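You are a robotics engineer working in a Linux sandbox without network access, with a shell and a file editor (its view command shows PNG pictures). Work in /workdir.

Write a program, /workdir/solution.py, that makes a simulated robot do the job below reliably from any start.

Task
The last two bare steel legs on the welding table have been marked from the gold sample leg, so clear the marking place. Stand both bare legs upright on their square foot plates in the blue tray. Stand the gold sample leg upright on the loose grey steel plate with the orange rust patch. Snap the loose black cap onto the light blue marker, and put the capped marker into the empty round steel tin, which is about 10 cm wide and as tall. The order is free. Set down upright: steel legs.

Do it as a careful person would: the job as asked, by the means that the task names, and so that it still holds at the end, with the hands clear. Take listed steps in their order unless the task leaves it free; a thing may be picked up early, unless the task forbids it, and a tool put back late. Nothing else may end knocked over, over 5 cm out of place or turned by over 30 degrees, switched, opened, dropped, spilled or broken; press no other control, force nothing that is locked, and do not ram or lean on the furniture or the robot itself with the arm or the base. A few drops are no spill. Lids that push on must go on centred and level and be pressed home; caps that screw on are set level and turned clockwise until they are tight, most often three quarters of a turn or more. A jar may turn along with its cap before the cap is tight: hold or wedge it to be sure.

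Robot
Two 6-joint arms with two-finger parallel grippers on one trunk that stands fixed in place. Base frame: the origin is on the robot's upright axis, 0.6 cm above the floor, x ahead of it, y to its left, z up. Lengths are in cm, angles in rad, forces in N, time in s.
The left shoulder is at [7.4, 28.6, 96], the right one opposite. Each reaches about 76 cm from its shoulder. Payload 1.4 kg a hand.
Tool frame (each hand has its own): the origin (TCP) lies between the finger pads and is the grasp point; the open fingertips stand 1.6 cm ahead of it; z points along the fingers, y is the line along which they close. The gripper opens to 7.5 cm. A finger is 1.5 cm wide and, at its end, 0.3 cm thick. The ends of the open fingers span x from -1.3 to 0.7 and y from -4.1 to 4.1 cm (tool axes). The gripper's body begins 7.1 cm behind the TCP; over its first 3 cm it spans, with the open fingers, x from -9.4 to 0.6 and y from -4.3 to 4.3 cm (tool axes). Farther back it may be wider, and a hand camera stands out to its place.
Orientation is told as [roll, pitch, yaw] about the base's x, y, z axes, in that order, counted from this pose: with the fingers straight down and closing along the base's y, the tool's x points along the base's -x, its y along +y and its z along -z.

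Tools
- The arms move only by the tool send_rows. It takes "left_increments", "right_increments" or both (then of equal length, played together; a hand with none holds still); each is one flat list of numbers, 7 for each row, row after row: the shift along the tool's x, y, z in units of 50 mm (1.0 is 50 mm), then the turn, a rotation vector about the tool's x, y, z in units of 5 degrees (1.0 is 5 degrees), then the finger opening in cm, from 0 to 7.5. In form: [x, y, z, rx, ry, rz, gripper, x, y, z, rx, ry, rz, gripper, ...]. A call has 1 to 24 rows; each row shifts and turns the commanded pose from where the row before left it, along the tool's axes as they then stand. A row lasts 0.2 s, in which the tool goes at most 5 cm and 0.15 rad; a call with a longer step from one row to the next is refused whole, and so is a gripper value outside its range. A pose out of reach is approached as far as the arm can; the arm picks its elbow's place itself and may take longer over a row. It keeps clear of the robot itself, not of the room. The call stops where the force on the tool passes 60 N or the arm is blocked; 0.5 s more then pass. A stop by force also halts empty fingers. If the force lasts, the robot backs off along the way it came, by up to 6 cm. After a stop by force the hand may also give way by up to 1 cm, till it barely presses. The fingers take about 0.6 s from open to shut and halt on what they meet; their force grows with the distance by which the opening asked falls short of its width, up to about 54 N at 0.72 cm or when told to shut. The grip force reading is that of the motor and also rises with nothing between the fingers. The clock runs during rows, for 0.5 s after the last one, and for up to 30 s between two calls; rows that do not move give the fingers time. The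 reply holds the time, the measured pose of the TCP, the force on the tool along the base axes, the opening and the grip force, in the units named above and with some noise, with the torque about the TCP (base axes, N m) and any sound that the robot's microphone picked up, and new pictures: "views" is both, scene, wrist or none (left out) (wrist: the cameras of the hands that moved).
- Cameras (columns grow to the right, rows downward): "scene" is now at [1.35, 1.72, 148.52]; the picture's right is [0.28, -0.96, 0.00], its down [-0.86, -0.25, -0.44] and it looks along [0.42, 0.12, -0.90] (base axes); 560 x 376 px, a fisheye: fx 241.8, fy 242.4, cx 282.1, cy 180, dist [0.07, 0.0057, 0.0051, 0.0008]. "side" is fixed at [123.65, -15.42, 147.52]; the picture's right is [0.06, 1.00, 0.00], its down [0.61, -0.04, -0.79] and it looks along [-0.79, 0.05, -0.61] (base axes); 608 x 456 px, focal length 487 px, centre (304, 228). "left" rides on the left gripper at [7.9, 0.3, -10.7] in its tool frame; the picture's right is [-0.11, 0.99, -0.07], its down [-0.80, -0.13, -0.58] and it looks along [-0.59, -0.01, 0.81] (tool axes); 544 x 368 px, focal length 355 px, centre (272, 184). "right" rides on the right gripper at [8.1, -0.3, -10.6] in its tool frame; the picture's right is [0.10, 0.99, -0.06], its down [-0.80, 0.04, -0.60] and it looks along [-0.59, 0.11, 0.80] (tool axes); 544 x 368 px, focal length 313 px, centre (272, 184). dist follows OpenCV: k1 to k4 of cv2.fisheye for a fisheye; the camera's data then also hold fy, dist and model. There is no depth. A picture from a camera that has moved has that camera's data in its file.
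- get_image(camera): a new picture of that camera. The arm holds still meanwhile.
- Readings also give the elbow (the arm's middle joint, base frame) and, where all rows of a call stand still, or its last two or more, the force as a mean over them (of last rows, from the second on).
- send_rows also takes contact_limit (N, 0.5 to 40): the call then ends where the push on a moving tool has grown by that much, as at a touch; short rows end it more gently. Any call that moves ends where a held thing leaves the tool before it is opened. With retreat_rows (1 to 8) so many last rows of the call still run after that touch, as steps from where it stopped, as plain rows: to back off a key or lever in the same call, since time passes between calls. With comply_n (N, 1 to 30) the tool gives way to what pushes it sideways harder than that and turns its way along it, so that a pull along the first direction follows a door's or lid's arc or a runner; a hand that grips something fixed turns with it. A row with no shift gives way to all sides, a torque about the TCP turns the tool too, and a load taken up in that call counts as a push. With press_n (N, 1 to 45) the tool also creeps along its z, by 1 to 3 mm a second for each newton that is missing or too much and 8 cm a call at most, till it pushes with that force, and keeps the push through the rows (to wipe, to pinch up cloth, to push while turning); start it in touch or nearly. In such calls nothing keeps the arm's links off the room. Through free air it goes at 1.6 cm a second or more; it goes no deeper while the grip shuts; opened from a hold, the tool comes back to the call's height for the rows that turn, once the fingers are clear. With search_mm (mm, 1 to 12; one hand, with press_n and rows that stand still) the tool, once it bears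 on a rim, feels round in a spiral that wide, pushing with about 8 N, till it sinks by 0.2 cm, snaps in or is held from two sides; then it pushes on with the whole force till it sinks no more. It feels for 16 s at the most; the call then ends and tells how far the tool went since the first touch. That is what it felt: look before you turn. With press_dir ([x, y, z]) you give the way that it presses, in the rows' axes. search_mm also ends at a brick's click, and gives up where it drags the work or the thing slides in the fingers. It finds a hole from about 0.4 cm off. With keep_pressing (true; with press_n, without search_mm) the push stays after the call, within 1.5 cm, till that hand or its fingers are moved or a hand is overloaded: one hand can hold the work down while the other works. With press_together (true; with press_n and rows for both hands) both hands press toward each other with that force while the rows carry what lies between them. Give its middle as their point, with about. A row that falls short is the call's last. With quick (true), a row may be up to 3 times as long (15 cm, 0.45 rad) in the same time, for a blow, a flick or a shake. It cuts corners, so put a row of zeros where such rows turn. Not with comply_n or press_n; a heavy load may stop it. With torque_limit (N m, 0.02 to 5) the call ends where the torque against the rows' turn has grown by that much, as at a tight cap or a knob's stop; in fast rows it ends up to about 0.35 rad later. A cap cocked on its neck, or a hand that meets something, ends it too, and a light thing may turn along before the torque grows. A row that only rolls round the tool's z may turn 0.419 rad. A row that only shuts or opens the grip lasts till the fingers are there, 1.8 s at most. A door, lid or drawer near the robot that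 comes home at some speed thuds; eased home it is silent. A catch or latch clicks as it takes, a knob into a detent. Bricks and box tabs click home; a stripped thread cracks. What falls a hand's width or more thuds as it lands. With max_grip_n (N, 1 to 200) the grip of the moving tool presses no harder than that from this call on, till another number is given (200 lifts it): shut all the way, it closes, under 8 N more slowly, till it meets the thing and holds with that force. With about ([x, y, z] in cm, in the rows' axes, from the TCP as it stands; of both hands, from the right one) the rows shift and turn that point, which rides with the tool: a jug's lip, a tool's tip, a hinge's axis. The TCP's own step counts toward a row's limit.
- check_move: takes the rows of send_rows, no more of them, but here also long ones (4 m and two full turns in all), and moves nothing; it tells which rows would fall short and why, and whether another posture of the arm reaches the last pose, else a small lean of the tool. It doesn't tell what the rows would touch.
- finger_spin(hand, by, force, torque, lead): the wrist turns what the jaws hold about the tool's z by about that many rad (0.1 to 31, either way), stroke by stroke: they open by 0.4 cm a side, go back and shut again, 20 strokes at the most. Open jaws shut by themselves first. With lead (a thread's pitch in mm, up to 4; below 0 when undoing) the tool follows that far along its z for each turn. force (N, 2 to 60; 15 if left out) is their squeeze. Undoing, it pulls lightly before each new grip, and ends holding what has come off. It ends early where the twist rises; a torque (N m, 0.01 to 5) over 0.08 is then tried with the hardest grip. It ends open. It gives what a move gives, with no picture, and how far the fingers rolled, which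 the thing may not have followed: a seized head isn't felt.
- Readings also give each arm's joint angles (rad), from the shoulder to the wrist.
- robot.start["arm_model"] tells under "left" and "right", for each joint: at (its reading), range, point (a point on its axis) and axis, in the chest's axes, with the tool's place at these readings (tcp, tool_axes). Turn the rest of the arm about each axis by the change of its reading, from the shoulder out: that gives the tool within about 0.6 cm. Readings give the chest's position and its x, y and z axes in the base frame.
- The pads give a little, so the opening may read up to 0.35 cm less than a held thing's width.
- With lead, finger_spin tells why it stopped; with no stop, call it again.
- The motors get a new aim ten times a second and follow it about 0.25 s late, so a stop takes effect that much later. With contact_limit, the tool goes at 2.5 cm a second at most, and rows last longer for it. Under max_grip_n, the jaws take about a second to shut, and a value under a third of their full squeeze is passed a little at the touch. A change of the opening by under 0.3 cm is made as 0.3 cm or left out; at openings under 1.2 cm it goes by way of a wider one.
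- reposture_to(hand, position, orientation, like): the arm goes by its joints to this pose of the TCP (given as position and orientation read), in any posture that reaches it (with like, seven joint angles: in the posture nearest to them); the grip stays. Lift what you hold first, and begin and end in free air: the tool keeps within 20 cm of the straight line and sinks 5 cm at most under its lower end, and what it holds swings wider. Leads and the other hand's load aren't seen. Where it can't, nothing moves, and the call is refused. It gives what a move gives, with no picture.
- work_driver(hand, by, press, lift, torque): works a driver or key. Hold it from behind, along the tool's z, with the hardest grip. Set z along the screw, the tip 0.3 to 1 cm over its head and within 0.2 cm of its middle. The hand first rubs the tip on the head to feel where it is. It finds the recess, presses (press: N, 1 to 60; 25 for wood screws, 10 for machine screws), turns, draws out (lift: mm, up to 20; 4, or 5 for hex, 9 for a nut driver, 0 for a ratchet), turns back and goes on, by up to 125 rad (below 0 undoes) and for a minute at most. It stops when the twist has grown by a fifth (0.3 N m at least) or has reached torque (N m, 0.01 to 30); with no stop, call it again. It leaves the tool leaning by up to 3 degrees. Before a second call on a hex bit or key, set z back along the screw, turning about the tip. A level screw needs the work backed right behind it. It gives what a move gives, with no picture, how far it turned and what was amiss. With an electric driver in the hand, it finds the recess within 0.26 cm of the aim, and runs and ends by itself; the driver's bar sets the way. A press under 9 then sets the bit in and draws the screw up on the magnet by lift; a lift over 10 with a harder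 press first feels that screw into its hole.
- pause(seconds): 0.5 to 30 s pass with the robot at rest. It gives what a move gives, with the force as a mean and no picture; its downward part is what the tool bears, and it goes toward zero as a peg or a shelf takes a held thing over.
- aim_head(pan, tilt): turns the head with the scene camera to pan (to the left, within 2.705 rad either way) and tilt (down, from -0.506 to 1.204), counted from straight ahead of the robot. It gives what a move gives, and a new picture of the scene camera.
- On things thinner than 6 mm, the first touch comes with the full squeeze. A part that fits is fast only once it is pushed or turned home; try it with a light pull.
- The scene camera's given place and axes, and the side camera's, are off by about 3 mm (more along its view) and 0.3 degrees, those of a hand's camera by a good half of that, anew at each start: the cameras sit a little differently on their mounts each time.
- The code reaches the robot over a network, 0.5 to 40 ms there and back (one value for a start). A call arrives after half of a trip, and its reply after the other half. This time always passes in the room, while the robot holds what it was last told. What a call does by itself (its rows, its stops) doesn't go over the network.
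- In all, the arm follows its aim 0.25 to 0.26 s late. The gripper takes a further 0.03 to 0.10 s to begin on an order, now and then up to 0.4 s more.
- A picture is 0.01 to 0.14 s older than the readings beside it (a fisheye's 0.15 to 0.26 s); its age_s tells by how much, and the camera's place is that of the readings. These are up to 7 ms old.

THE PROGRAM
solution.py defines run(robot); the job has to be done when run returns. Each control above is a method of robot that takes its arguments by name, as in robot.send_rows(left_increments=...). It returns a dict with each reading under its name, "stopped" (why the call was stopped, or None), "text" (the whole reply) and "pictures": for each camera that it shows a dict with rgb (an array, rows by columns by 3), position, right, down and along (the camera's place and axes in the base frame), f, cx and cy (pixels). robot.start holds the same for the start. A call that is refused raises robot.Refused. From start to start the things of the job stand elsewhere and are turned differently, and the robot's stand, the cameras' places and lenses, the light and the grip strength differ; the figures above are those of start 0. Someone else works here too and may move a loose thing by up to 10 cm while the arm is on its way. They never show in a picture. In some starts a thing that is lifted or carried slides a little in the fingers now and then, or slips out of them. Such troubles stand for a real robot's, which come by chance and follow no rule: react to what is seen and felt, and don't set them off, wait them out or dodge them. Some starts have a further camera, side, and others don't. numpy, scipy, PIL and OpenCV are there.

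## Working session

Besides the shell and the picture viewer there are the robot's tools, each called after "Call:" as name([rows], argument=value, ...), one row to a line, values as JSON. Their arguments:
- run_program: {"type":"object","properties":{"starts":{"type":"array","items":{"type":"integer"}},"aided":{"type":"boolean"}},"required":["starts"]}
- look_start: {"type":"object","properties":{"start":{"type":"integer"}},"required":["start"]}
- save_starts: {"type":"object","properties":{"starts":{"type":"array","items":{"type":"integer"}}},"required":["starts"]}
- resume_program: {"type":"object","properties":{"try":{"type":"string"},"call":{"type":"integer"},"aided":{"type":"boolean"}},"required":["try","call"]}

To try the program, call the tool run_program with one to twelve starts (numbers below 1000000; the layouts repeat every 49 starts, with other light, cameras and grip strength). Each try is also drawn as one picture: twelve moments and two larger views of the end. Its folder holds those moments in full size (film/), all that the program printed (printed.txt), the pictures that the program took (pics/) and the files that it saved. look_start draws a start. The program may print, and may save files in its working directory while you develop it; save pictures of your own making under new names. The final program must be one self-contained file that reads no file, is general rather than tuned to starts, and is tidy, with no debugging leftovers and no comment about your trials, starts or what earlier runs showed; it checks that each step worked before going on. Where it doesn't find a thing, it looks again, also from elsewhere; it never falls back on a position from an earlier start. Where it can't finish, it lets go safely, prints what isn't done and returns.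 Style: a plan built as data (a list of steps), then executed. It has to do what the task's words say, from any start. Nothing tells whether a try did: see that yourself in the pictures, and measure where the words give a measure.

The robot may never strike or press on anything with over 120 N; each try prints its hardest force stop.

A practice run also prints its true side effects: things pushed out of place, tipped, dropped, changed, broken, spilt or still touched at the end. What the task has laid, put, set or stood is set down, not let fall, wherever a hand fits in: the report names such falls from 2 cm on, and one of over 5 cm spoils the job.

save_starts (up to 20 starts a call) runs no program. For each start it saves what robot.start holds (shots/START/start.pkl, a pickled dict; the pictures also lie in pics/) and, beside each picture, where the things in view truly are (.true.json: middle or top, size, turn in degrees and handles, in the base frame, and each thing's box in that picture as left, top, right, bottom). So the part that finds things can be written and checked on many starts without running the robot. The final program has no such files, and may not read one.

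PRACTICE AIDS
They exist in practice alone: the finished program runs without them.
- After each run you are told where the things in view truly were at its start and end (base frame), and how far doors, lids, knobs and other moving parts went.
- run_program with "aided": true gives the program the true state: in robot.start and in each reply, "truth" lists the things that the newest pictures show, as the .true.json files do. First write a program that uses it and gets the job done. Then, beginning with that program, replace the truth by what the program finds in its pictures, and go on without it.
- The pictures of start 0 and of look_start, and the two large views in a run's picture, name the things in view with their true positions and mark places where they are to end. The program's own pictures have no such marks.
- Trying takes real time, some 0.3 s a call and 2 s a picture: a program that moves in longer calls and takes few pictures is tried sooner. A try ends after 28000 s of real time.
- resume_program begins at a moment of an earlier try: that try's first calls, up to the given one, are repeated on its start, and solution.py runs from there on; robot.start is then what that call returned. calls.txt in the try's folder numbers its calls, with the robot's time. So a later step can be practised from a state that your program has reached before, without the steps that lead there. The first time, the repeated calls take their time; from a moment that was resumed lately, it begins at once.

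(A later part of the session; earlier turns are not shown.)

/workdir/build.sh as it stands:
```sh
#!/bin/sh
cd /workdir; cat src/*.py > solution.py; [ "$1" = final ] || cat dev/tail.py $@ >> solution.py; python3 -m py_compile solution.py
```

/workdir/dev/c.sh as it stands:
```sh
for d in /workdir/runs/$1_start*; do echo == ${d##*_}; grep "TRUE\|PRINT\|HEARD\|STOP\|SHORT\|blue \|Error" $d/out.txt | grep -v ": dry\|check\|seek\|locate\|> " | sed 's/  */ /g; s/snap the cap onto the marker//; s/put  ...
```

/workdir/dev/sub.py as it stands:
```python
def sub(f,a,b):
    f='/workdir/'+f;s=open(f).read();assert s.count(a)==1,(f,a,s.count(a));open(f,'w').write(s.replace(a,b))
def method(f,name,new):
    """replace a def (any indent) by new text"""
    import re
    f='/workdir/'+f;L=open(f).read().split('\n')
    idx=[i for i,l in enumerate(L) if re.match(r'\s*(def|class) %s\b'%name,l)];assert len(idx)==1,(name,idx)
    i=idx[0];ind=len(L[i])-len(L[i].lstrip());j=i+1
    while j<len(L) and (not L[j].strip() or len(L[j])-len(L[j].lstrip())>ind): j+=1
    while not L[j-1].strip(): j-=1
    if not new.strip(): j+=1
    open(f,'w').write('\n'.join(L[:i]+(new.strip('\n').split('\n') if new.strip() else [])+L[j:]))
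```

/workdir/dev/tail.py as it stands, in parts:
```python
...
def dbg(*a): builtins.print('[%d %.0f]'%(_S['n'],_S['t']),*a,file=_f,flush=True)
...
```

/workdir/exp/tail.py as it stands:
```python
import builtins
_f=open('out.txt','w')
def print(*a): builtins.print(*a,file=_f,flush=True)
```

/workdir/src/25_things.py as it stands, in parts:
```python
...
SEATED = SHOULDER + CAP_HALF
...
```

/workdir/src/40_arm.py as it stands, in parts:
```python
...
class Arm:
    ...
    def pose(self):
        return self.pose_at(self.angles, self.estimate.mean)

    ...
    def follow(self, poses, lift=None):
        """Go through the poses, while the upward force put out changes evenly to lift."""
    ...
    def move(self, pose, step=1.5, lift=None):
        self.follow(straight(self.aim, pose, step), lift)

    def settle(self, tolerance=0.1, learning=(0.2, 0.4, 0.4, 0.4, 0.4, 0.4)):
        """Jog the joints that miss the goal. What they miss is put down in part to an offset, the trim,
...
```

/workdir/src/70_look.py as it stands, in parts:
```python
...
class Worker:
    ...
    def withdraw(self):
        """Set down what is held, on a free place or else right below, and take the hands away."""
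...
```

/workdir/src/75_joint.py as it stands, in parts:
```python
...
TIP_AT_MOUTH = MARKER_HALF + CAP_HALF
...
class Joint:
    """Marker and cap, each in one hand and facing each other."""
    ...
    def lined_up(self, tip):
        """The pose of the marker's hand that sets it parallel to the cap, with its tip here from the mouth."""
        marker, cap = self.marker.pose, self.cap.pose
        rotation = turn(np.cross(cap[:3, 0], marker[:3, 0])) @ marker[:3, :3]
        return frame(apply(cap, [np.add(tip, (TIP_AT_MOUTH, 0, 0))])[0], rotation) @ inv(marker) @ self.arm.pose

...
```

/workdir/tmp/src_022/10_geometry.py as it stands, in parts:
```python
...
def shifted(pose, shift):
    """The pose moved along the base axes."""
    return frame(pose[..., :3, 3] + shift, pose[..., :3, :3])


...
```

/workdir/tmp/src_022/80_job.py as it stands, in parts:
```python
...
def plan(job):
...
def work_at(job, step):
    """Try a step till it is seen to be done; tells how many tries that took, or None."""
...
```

Call:
run_program(starts=[241,197,216,224,45,7], aided=true)

```text
start 241: the program ran to its end; ended at 490 s after 187 calls; force stops 0; side effects: none; picture: runs/023_start241/film.png
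truly, at the start (base frame, cm): fresh steel leg middle [54.7, -28.0, 80.7], turned -173.0 degrees; blue steel tray top [76.3, -6.5, 72.0], turned -104.0 degrees; marked steel leg middle [46.9, 36.1, 80.7], turned 140.0 degrees; gold sample leg middle [75.9, -30.6, 80.7], turned -115.0 degrees; rusty plate middle [33.0, -26.2, 72.0], turned -116.0 degrees; marker middle [41.7, -8.0, 72.4], turned -88.0 degrees; quench tin middle [26.7, 17.4, 76.8], turned 121.0 degrees; marker cap middle [35.7, 0.6, 72.5], turned -92.0 degrees; tape scrap middle [46.6, -63.8, 71.9], its own corners [[44.9, -62.5, 71.8], [46.0, -65.9, 72.2], [48.3, -65.1, 72.2], [47.2, -61.8, 71.8]], 100% lying open
truly, at the end (base frame, cm): fresh steel leg middle [54.7, -28.0, 80.7], turned -173.0 degrees; blue steel tray top [76.3, -6.5, 72.0], turned -104.0 degrees; marked steel leg middle [46.9, 36.1, 80.7], turned 140.0 degrees; gold sample leg middle [75.9, -30.6, 80.7], turned -115.0 degrees; rusty plate middle [33.0, -26.2, 72.0], turned -116.0 degrees; marker middle [27.2, 16.0, 78.4], turned -129.0 degrees; quench tin middle [26.9, 16.9, 76.8], turned 121.0 degrees
truly, parts that move: torch trigger slides from 0 (shut) to 5 (open) mm: -0 at the start, -0 to -0 on the way, -0 at the end

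start 197: the program ran to its end; ended at 547 s after 208 calls; force stops 0; side effects: none; picture: runs/023_start197/film.png
truly, at the start (base frame, cm): fresh steel leg middle [52.6, -33.2, 80.1], turned -69.0 degrees; blue steel tray top [62.2, 0.4, 71.4], turned 6.0 degrees; marked steel leg middle [40.9, 36.7, 80.1], turned 93.0 degrees; gold sample leg middle [69.4, -32.4, 80.1], turned 107.0 degrees; rusty plate middle [25.1, -34.7, 71.4], turned 95.0 degrees; marker middle [38.5, -12.5, 71.8], turned -80.0 degrees; quench tin middle [36.2, 17.9, 76.2], turned 14.0 degrees; marker cap middle [30.1, -5.7, 71.9], turned -83.0 degrees; tape scrap middle [50.6, -67.7, 71.3], its own corners [[48.7, -66.7, 71.2], [50.3, -69.8, 71.6], [52.4, -68.7, 71.6], [50.8, -65.6, 71.2]], 100% lying open
truly, at the end (base frame, cm): fresh steel leg middle [52.6, -33.2, 80.1], turned -69.0 degrees; blue steel tray top [62.2, 0.4, 71.4], turned 6.0 degrees; marked steel leg middle [40.9, 36.7, 80.1], turned 93.0 degrees; gold sample leg middle [69.4, -32.4, 80.1], turned 107.0 degrees; rusty plate middle [25.1, -34.7, 71.4], turned 95.0 degrees; marker middle [37.2, 18.4, 77.8], turned 71.0 degrees; quench tin middle [36.4, 17.9, 76.2], turned 14.0 degrees
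truly, parts that move: drill switch turns from 0 (shut) to 90 (open) degrees: 0 at the start, 0 to 0 on the way, 0 at the end; drill chuck turns from 0 (shut) to 360 (open) degrees: 0 at the start, 0 to 0 on the way, 0 at the end; drill quill slides from 0 (shut) to 53 (open) mm: -0 at the start, -0 to -0 on the way, -0 at the end; drill feed lever turns from 0 (shut) to 150 (open) degrees: -0 at the start, -0 to -0 on the way, -0 at the end

start 216: the program ran to its end; ended at 570 s after 218 calls; force stops 0; side effects: none; picture: runs/023_start216/film.png
truly, at the start (base frame, cm): fresh steel leg middle [51.7, -24.7, 81.5], turned -40.0 degrees; blue steel tray top [65.1, 7.2, 72.8], turned -91.0 degrees; marked steel leg middle [53.0, 37.7, 81.5], turned -118.0 degrees; gold sample leg middle [76.7, -24.0, 81.5], turned 141.0 degrees; rusty plate middle [32.3, -24.2, 72.8], turned 110.0 degrees; marker middle [41.1, -9.4, 73.2], turned -78.0 degrees; quench tin middle [37.2, 23.9, 77.6], turned -153.0 degrees; marker cap middle [32.7, 0.1, 73.3], turned -83.0 degrees; tape scrap middle [52.9, -62.0, 72.7], its own corners [[51.0, -60.9, 72.6], [52.6, -64.1, 73.1], [54.7, -63.0, 73.1], [53.1, -59.9, 72.6]], 100% lying open
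truly, at the end (base frame, cm): fresh steel leg middle [51.7, -24.7, 81.5], turned -40.0 degrees; blue steel tray top [65.1, 7.2, 72.8], turned -91.0 degrees; marked steel leg middle [53.0, 37.7, 81.5], turned -118.0 degrees; gold sample leg middle [76.7, -24.0, 81.5], turned 141.0 degrees; rusty plate middle [32.3, -24.2, 72.8], turned 110.0 degrees; marker middle [37.8, 22.6, 79.3], turned 42.0 degrees; quench tin middle [37.5, 23.5, 77.6], turned -153.0 degrees
truly, parts that move: torch trigger slides from 0 (shut) to 5 (open) mm: -0 at the start, -0 to -0 on the way, -0 at the end; drill switch turns from 0 (shut) to 90 (open) degrees: 0 at the start, 0 to 0 on the way, 0 at the end; drill chuck turns from 0 (shut) to 360 (open) degrees: 0 at the start, 0 to 0 on the way, 0 at the end

start 224: the program ran to its end; ended at 467 s after 183 calls; force stops 0; side effects: none; picture: runs/023_start224/film.png
truly, at the start (base frame, cm): fresh steel leg middle [58.9, -28.1, 80.3], turned -55.0 degrees; blue steel tray top [73.1, 12.2, 71.6], turned 5.0 degrees; marked steel leg middle [45.0, 32.3, 80.3], turned 127.0 degrees; gold sample leg middle [79.4, -18.6, 80.3], turned 85.0 degrees; rusty plate middle [42.3, -25.9, 71.7], turned 178.0 degrees; marker middle [48.4, -3.0, 72.0], turned -107.0 degrees; quench tin middle [29.6, 15.1, 76.4], turned -120.0 degrees; marker cap middle [39.2, 2.6, 72.1], turned -88.0 degrees; tape scrap middle [54.5, -60.9, 71.6], its own corners [[52.7, -59.7, 71.4], [54.0, -62.9, 71.9], [56.3, -62.0, 71.9], [54.9, -58.8, 71.4]], 100% lying open
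truly, at the end (base frame, cm): fresh steel leg middle [58.9, -28.1, 80.3], turned -55.0 degrees; blue steel tray top [73.1, 12.2, 71.6], turned 5.0 degrees; marked steel leg middle [45.0, 32.3, 80.3], turned 127.0 degrees; gold sample leg middle [79.4, -18.6, 80.3], turned 85.0 degrees; rusty plate middle [42.3, -25.9, 71.7], turned 178.0 degrees; marker middle [30.5, 13.8, 78.1], turned -141.0 degrees; quench tin middle [29.7, 14.6, 76.4], turned -120.0 degrees
truly, parts that move: torch trigger slides from 0 (shut) to 5 (open) mm: -0 at the start, -0 to -0 on the way, -0 at the end

start 45: the program ran to its end; ended at 778 s after 275 calls; force stops 0; side effects: none; picture: runs/023_start45/film.png
truly, at the start (base frame, cm): fresh steel leg middle [54.7, -28.0, 80.7], turned -173.0 degrees; blue steel tray top [76.3, -6.5, 72.0], turned -104.0 degrees; marked steel leg middle [46.9, 36.2, 80.7], turned 140.0 degrees; gold sample leg middle [75.9, -30.6, 80.7], turned -115.0 degrees; rusty plate middle [33.0, -26.2, 72.0], turned -116.0 degrees; marker middle [41.7, -8.0, 72.4], turned -88.0 degrees; quench tin middle [26.7, 17.4, 76.8], turned 121.0 degrees; marker cap middle [35.7, 0.6, 72.5], turned -92.0 degrees; tape scrap middle [46.6, -63.8, 71.9], its own corners [[44.9, -62.5, 71.8], [46.0, -65.9, 72.2], [48.3, -65.1, 72.2], [47.2, -61.7, 71.8]], 100% lying open
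truly, at the end (base frame, cm): fresh steel leg middle [54.7, -28.0, 80.7], turned -173.0 degrees; blue steel tray top [76.3, -6.5, 72.0], turned -104.0 degrees; marked steel leg middle [46.9, 36.2, 80.7], turned 140.0 degrees; gold sample leg middle [75.9, -30.6, 80.7], turned -115.0 degrees; rusty plate middle [33.0, -26.2, 72.0], turned -116.0 degrees; marker middle [27.1, 15.2, 79.0], turned -75.0 degrees; quench tin middle [26.7, 17.4, 76.8], turned 121.0 degrees
truly, parts that move: torch trigger slides from 0 (shut) to 5 (open) mm: -0 at the start, -0 to -0 on the way, -0 at the end

start 7: the program ran to its end; ended at 441 s after 194 calls; force stops 0; side effects: none; picture: runs/023_start7/film.png
truly, at the start (base frame, cm): fresh steel leg middle [64.4, -29.7, 81.5], turned -99.0 degrees; blue steel tray top [72.4, -3.1, 72.8], turned -162.0 degrees; marked steel leg middle [62.7, 38.9, 81.5], turned 46.0 degrees; gold sample leg middle [79.3, -30.7, 81.5], turned -92.0 degrees; rusty plate middle [46.0, -29.9, 72.8], turned 115.0 degrees; marker middle [47.3, -11.2, 73.2], turned -73.0 degrees; quench tin middle [44.3, 17.3, 77.6], turned 115.0 degrees; marker cap middle [40.7, -4.8, 73.3], turned -88.0 degrees
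truly, at the end (base frame, cm): fresh steel leg middle [64.4, -29.7, 81.5], turned -99.0 degrees; blue steel tray top [72.4, -3.1, 72.8], turned -162.0 degrees; marked steel leg middle [62.7, 38.9, 81.5], turned 46.0 degrees; gold sample leg middle [79.3, -30.7, 81.5], turned -92.0 degrees; rusty plate middle [46.0, -29.9, 72.8], turned 115.0 degrees; marker middle [43.8, 17.5, 78.2], turned -130.0 degrees; quench tin middle [44.3, 17.3, 77.6], turned 115.0 degrees
truly, parts that move: drill switch turns from 0 (shut) to 90 (open) degrees: 0 at the start, 0 to 0 on the way, 0 at the end
```

```bash
cd /workdir && sh dev/c.sh 023
```

```text
== start197
[100] enter 6 True off 0.12 [5.63 0.18 0.25] e [-0.14 0.02 -0.21] 
[131] enter 8 True off 0.11 [5.59 0.15 0.12] e [-0.2 -0. -0.1] 
[164] enter 8 True off 0.13 [5.59 0.16 0.14] e [-0.14 0. -0.14] 
[169] HEARD snap 12.5
[173] press 8 None off 0.12 [5.46 0.2 0.03] e [-0.12 0.01 -0.06] 
[205] blue 2.15
== start216
[85] enter 13 True off 0.24 [ 5.64 -0.11 0.25] e [-0.04 0.13 -0.24] 
[128] enter 14 True off 0.34 [ 5.55 -0.21 0.34] e [ 0.17 0.2 -0.39] 
[168] enter 12 True off 0.27 [ 5.69 -0.17 0.28] e [-0.1 0.07 -0.34] 
[179] HEARD snap 27.5
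[184] press 15 None off 0.15 [ 5.38 -0.09 0.17] e [ 0.22 0.04 -0.18] 
[216] blue 2.27
== start224
[78] enter 7 True off 0.13 [5.58 0.19 0.23] e [-0.03 -0. 0.05] 
[107] enter 6 True off 0.17 [5.54 0.19 0.17] e [-0.02 -0.18 -0.03] 
[141] enter 10 True off 0.11 [5.61 0.17 0.05] e [-0.21 -0.06 0.04] 
[147] HEARD snap 15.0
[151] press 9 None off 0.15 [ 5.48 0.07 -0.07] e [-0.16 -0.08 0.05] 
[181] blue 2.08
== start241
[79] enter 7 True off 0.13 [5.59 0.03 0.15] e [-0.08 0.04 -0.07] 
[108] enter 6 True off 0.11 [5.59 0.07 0.17] e [-0.16 0.07 -0.15] 
[140] enter 9 True off 0.15 [5.59 0.1 0.14] e [-0.07 0.01 -0.13] 
[149] HEARD snap 22.5
[154] press 13 None off 0.21 [5.5 0.13 0.14] e [ 0.02 -0.14 -0.2 ] 
[185] blue 2.54
== start45
[98] enter 22 False off 0.12 [7.62 0.17 0.38] e [-0.24 0.25 0.1 ] 
[120] enter 21 False off 0.21 [7.68 0.18 0.33] e [-0.37 0.1 0.1 ] 
[142] enter 21 False off 0.22 [ 5.61 -0.04 0.16] e [-0.1 0.1 0.09] 
[152] enter 9 True off 0.17 [5.61 0.05 0.11] e [-0.21 0.11 0.1 ] 
[188] enter 6 True off 0.02 [5.64 0.11 0.04] e [-0.18 0.09 0.05] 
[225] enter 10 True off 0.06 [5.63 0.09 0.2 ] e [-0.13 0.11 -0.07] 
[234] HEARD snap 22.5
[239] press 13 None off 0.15 [ 5.46 -0.02 0.05] e [ 0.08 0.22 -0. ] 
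[273] blue 2.41
== start7
[73] enter 6 True off 0.26 [ 5.65 -0.13 0.08] e [-0.26 -0.11 0.19] 
[111] enter 8 True off 0.21 [ 5.65 -0.08 -0.11] e [-0.23 -0.18 0.24] 
[149] enter 9 True off 0.26 [ 5.73 -0.09 -0.04] e [-0.38 -0.22 0.2 ] 
[156] HEARD snap 17.5
[160] press 10 None off 0.21 [ 5.44 -0.04 -0.13] e [-0.09 -0.18 0.18] 
[192] blue 2.34
```

```bash
cd /workdir && cat > dev/x_wag.py <<'E'
@experiment
def _(job):
    def trial(self, aside, variant):
        for distance in (1.6, 0.5):
            self.arm.move(self.lined_up(aside + (distance, 0, 0)), 0.3)
            self.arm.settle(0.15 * distance, [0.4] * 2)
        home, axes = self.lined_up(aside + (SEATED - TIP_AT_MOUTH - 1.3, 0, 0)), self.cap.pose[:3, :3]
        self.arm.move(home, 0.3)
        first=self.distance
        phase = np.linspace(0, 2 * np.pi, 21)
        for stroke in range(11):
            if self.distance < SEATED + 0.8 or stroke==10: break
            swing = np.outer(np.sin(phase), (0, np.cos(1.2 * stroke), np.sin(1.2 * stroke)))
            ease = np.outer(np.minimum(1, 4*np.sin(phase/2)), (1,0,0))
            lag = self.distance-SEATED+1.3
            if variant=='A': d=swing*(0.5+0.05*stroke)
            if variant=='B': d=swing*(0.6+0.05*stroke)+ease*(lag-1.0)
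            if variant=='C': d=swing*(0.9+0.05*stroke)+ease*(lag-0.6)
            self.arm.follow(shifted(home, d@axes.T))
        return '%s %.1f n%d %s'%(variant,first,stroke,'in' if SEATED-.6<self.distance<SEATED+.8 and norm(self.offset)<.7 else 'STUCK' if self.distance>SEATED+.8 else 'PAST'),stroke
    I=Joint.insert
    def insert(s):
        for k in range(7):
            aside=0.42*np.array([0,np.cos(.9*k),np.sin(.9*k)]);o=[]
            for v in 'BCA':
                t,n=trial(s,aside,v);o.append(t)
                if n==0: break
            dbg('WAG',k,' | '.join(o))
        I(s)
    Joint.insert=insert
    for st in plan(job)[2:3]:
        r=work_at(job,st);dbg('RESULT',st.name,r)
    job.withdraw()
E
./build.sh dev/x_wag.py
```

```text
(no output)
```

Call:
run_program(starts=[45,216,7,3], aided=true)

```text
start 45: the program ran to its end; ended at 697 s after 229 calls; force stops 0; side effects: none; picture: runs/024_start45/film.png
truly, at the start (base frame, cm): fresh steel leg middle [54.7, -28.0, 80.7], turned -173.0 degrees; blue steel tray top [76.3, -6.5, 72.0], turned -104.0 degrees; marked steel leg middle [46.9, 36.2, 80.7], turned 140.0 degrees; gold sample leg middle [75.9, -30.6, 80.7], turned -115.0 degrees; rusty plate middle [33.0, -26.2, 72.0], turned -116.0 degrees; marker middle [41.7, -8.0, 72.4], turned -88.0 degrees; quench tin middle [26.7, 17.4, 76.8], turned 121.0 degrees; marker cap middle [35.7, 0.6, 72.5], turned -92.0 degrees; tape scrap middle [46.6, -63.8, 71.9], its own corners [[44.9, -62.5, 71.8], [46.0, -65.9, 72.2], [48.3, -65.1, 72.2], [47.2, -61.7, 71.8]], 100% lying open
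truly, at the end (base frame, cm): fresh steel leg middle [54.7, -28.0, 80.7], turned -173.0 degrees; blue steel tray top [76.3, -6.5, 72.0], turned -104.0 degrees; marked steel leg middle [46.9, 36.2, 80.7], turned 140.0 degrees; gold sample leg middle [75.9, -30.6, 80.7], turned -115.0 degrees; rusty plate middle [33.0, -26.2, 72.0], turned -116.0 degrees; marker middle [33.7, 1.5, 72.5], turned 154.0 degrees; quench tin middle [26.7, 17.4, 76.8], turned 121.0 degrees
truly, parts that move: torch trigger slides from 0 (shut) to 5 (open) mm: -0 at the start, -0 to -0 on the way, -0 at the end

start 216: the program ran to its end; ended at 659 s after 228 calls; force stops 0; side effects: none; picture: runs/024_start216/film.png
truly, at the start (base frame, cm): fresh steel leg middle [51.7, -24.7, 81.5], turned -40.0 degrees; blue steel tray top [65.1, 7.2, 72.8], turned -91.0 degrees; marked steel leg middle [53.0, 37.7, 81.5], turned -118.0 degrees; gold sample leg middle [76.7, -24.0, 81.5], turned 141.0 degrees; rusty plate middle [32.3, -24.2, 72.8], turned 110.0 degrees; marker middle [41.1, -9.4, 73.2], turned -78.0 degrees; quench tin middle [37.2, 23.9, 77.6], turned -153.0 degrees; marker cap middle [32.7, 0.1, 73.3], turned -83.0 degrees; tape scrap middle [52.9, -62.0, 72.7], its own corners [[51.0, -60.9, 72.6], [52.6, -64.1, 73.1], [54.7, -63.0, 73.1], [53.1, -59.9, 72.6]], 100% lying open
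truly, at the end (base frame, cm): fresh steel leg middle [51.7, -24.7, 81.5], turned -40.0 degrees; blue steel tray top [65.1, 7.2, 72.8], turned -91.0 degrees; marked steel leg middle [53.0, 37.7, 81.5], turned -118.0 degrees; gold sample leg middle [76.7, -24.0, 81.5], turned 141.0 degrees; rusty plate middle [32.3, -24.2, 72.8], turned 110.0 degrees; marker middle [35.8, -1.0, 73.3], turned -156.0 degrees; quench tin middle [37.2, 23.9, 77.6], turned -153.0 degrees
truly, parts that move: torch trigger slides from 0 (shut) to 5 (open) mm: -0 at the start, -0 to -0 on the way, -0 at the end; drill switch turns from 0 (shut) to 90 (open) degrees: 0 at the start, 0 to 0 on the way, 0 at the end; drill chuck turns from 0 (shut) to 360 (open) degrees: 0 at the start, 0 to 0 on the way, 0 at the end

start 7: the program ran to its end; ended at 534 s after 190 calls; force stops 0; side effects: none; picture: runs/024_start7/film.png
truly, at the start (base frame, cm): fresh steel leg middle [64.4, -29.7, 81.5], turned -99.0 degrees; blue steel tray top [72.4, -3.1, 72.8], turned -162.0 degrees; marked steel leg middle [62.7, 38.9, 81.5], turned 46.0 degrees; gold sample leg middle [79.3, -30.7, 81.5], turned -92.0 degrees; rusty plate middle [46.0, -29.9, 72.8], turned 115.0 degrees; marker middle [47.3, -11.2, 73.2], turned -73.0 degrees; quench tin middle [44.3, 17.3, 77.6], turned 115.0 degrees; marker cap middle [40.7, -4.8, 73.3], turned -88.0 degrees
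truly, at the end (base frame, cm): fresh steel leg middle [64.4, -29.7, 81.5], turned -99.0 degrees; blue steel tray top [72.4, -3.1, 72.8], turned -162.0 degrees; marked steel leg middle [62.7, 38.9, 81.5], turned 46.0 degrees; gold sample leg middle [79.3, -30.7, 81.5], turned -92.0 degrees; rusty plate middle [46.0, -29.9, 72.8], turned 115.0 degrees; marker middle [46.8, 5.7, 73.3], turned 132.0 degrees; quench tin middle [44.3, 17.3, 77.6], turned 115.0 degrees
truly, parts that move: drill switch turns from 0 (shut) to 90 (open) degrees: 0 at the start, 0 to 0 on the way, 0 at the end

start 3: the program ran to its end; ended at 597 s after 199 calls; force stops 0; side effects: none; picture: runs/024_start3/film.png
truly, at the start (base frame, cm): fresh steel leg middle [62.1, -25.8, 81.8], turned 20.0 degrees; blue steel tray top [73.6, -1.8, 73.2], turned 118.0 degrees; marked steel leg middle [54.4, 34.8, 81.8], turned 76.0 degrees; gold sample leg middle [74.1, -32.1, 81.8], turned -108.0 degrees; rusty plate middle [36.1, -17.0, 73.2], turned -42.0 degrees; marker middle [43.4, 0.0, 73.6], turned -75.0 degrees; quench tin middle [27.0, 15.8, 77.9], turned -28.0 degrees; marker cap middle [35.7, 5.5, 73.6], turned -91.0 degrees; tape scrap middle [47.1, -58.8, 73.1], its own corners [[45.4, -57.5, 72.9], [46.5, -60.9, 73.4], [48.8, -60.1, 73.4], [47.7, -56.7, 72.9]], 100% lying open
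truly, at the end (base frame, cm): fresh steel leg middle [62.1, -25.8, 81.8], turned 20.0 degrees; blue steel tray top [73.6, -1.8, 73.2], turned 118.0 degrees; marked steel leg middle [54.4, 34.8, 81.8], turned 76.0 degrees; gold sample leg middle [74.1, -32.1, 81.8], turned -108.0 degrees; rusty plate middle [36.1, -17.0, 73.2], turned -42.0 degrees; marker middle [37.9, 3.8, 73.6], turned 152.0 degrees; quench tin middle [27.0, 15.8, 77.9], turned -28.0 degrees
truly, parts that move: torch trigger slides from 0 (shut) to 5 (open) mm: -0 at the start, -0 to -0 on the way, -0 at the end
```

```bash
cd /workdir && for d in runs/024*; do echo $d; grep "WAG\|HEARD\|PRINT" $d/out.txt | cut -d']' -f2; done
```

```text
runs/024_start216
 WAG 0 B 7.3 n1 in | C 7.3 n1 in | A 7.3 n8 in
 WAG 1 B 5.4 n0 in
 WAG 2 B 5.4 n0 in
 WAG 3 B 7.3 n1 in | C 7.2 n1 in | A 5.4 n0 in
 WAG 4 B 7.2 n1 in | C 7.3 n1 in | A 7.3 n2 in
 WAG 5 B 7.3 n3 in | C 7.2 n1 in | A 7.3 n2 in
 WAG 6 B 7.3 n1 in | C 7.3 n1 in | A 7.2 n2 in
 HEARD snap 27.5
runs/024_start3
 WAG 0 B 5.5 n0 in
 WAG 1 B 5.4 n0 in
 WAG 2 B 7.4 n6 in | C 7.3 n3 in | A 7.3 n1 PAST
 WAG 3 B 7.3 n1 in | C 7.3 n1 in | A 7.3 n10 STUCK
 WAG 4 B 5.4 n0 in
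 WAG 5 B 7.3 n1 in | C 7.2 n1 in | A 7.3 n10 STUCK
 WAG 6 B 5.4 n0 in
 HEARD snap 12.5
runs/024_start45
 WAG 0 B 5.4 n0 in
 WAG 1 B 5.4 n0 in
 WAG 2 B 7.3 n1 in | C 7.3 n1 in | A 7.2 n9 in
 WAG 3 B 7.2 n4 in | C 7.2 n1 in | A 7.2 n10 STUCK
 WAG 4 B 5.1 n0 PAST
 WAG 5 B 8.0 n1 in | C 7.9 n3 in | A 7.9 n1 PAST
 WAG 6 B 7.2 n1 PAST | C 7.9 n1 in | A 7.2 n6 PAST
 HEARD snap 22.5
runs/024_start7
 WAG 0 B 4.8 n0 PAST
 WAG 1 B 6.2 n0 PAST
 WAG 2 B 6.2 n0 PAST
 WAG 3 B 5.4 n0 in
 WAG 4 B 7.3 n1 in | C 5.4 n0 in
 WAG 5 B 7.2 n1 in | C 7.2 n1 in | A 5.2 n0 PAST
 WAG 6 B 7.3 n1 in | C 7.3 n1 in | A 7.2 n10 STUCK
 HEARD snap 17.5
```

```bash
cd /workdir && python3 - <<'E'
exec(open('dev/sub.py').read())
method('src/75_joint.py','enter','''
    def enter(self, aside):
        """Push the nose lightly into the cap, this far off its middle; tells whether it went in.
        Where it catches on the rim, the push is eased and the nose wagged."""
        for distance in (1.6, 1.0, 0.5):
            self.arm.move(self.lined_up(aside + (distance, 0, 0)), 0.3)
            self.arm.settle(0.15 * distance, [0.4] * 4)
        home, axes = self.lined_up(aside + (SEATED - TIP_AT_MOUTH - 1.3, 0, 0)), self.cap.pose[:3, :3]
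        self.arm.move(home, 0.3)
        phase = np.linspace(0, 2 * np.pi, 21)
        for angle in 1.2 * np.arange(8):
            if self.distance < SEATED + 0.8:
                break
            ease = np.minimum(4 * np.sin(phase / 2), 1) * (self.distance - SEATED + 0.7)
            swing = np.outer(np.sin(phase), (np.cos(angle), np.sin(angle))) * (0.9 + 0.04 * angle)
            self.arm.follow(shifted(home, np.c_[ease, swing] @ axes.T))
        return -0.6 < self.distance - SEATED < 0.8 and norm(self.offset) < 0.7
''')
E
./build.sh && echo built
```

```text
built
```

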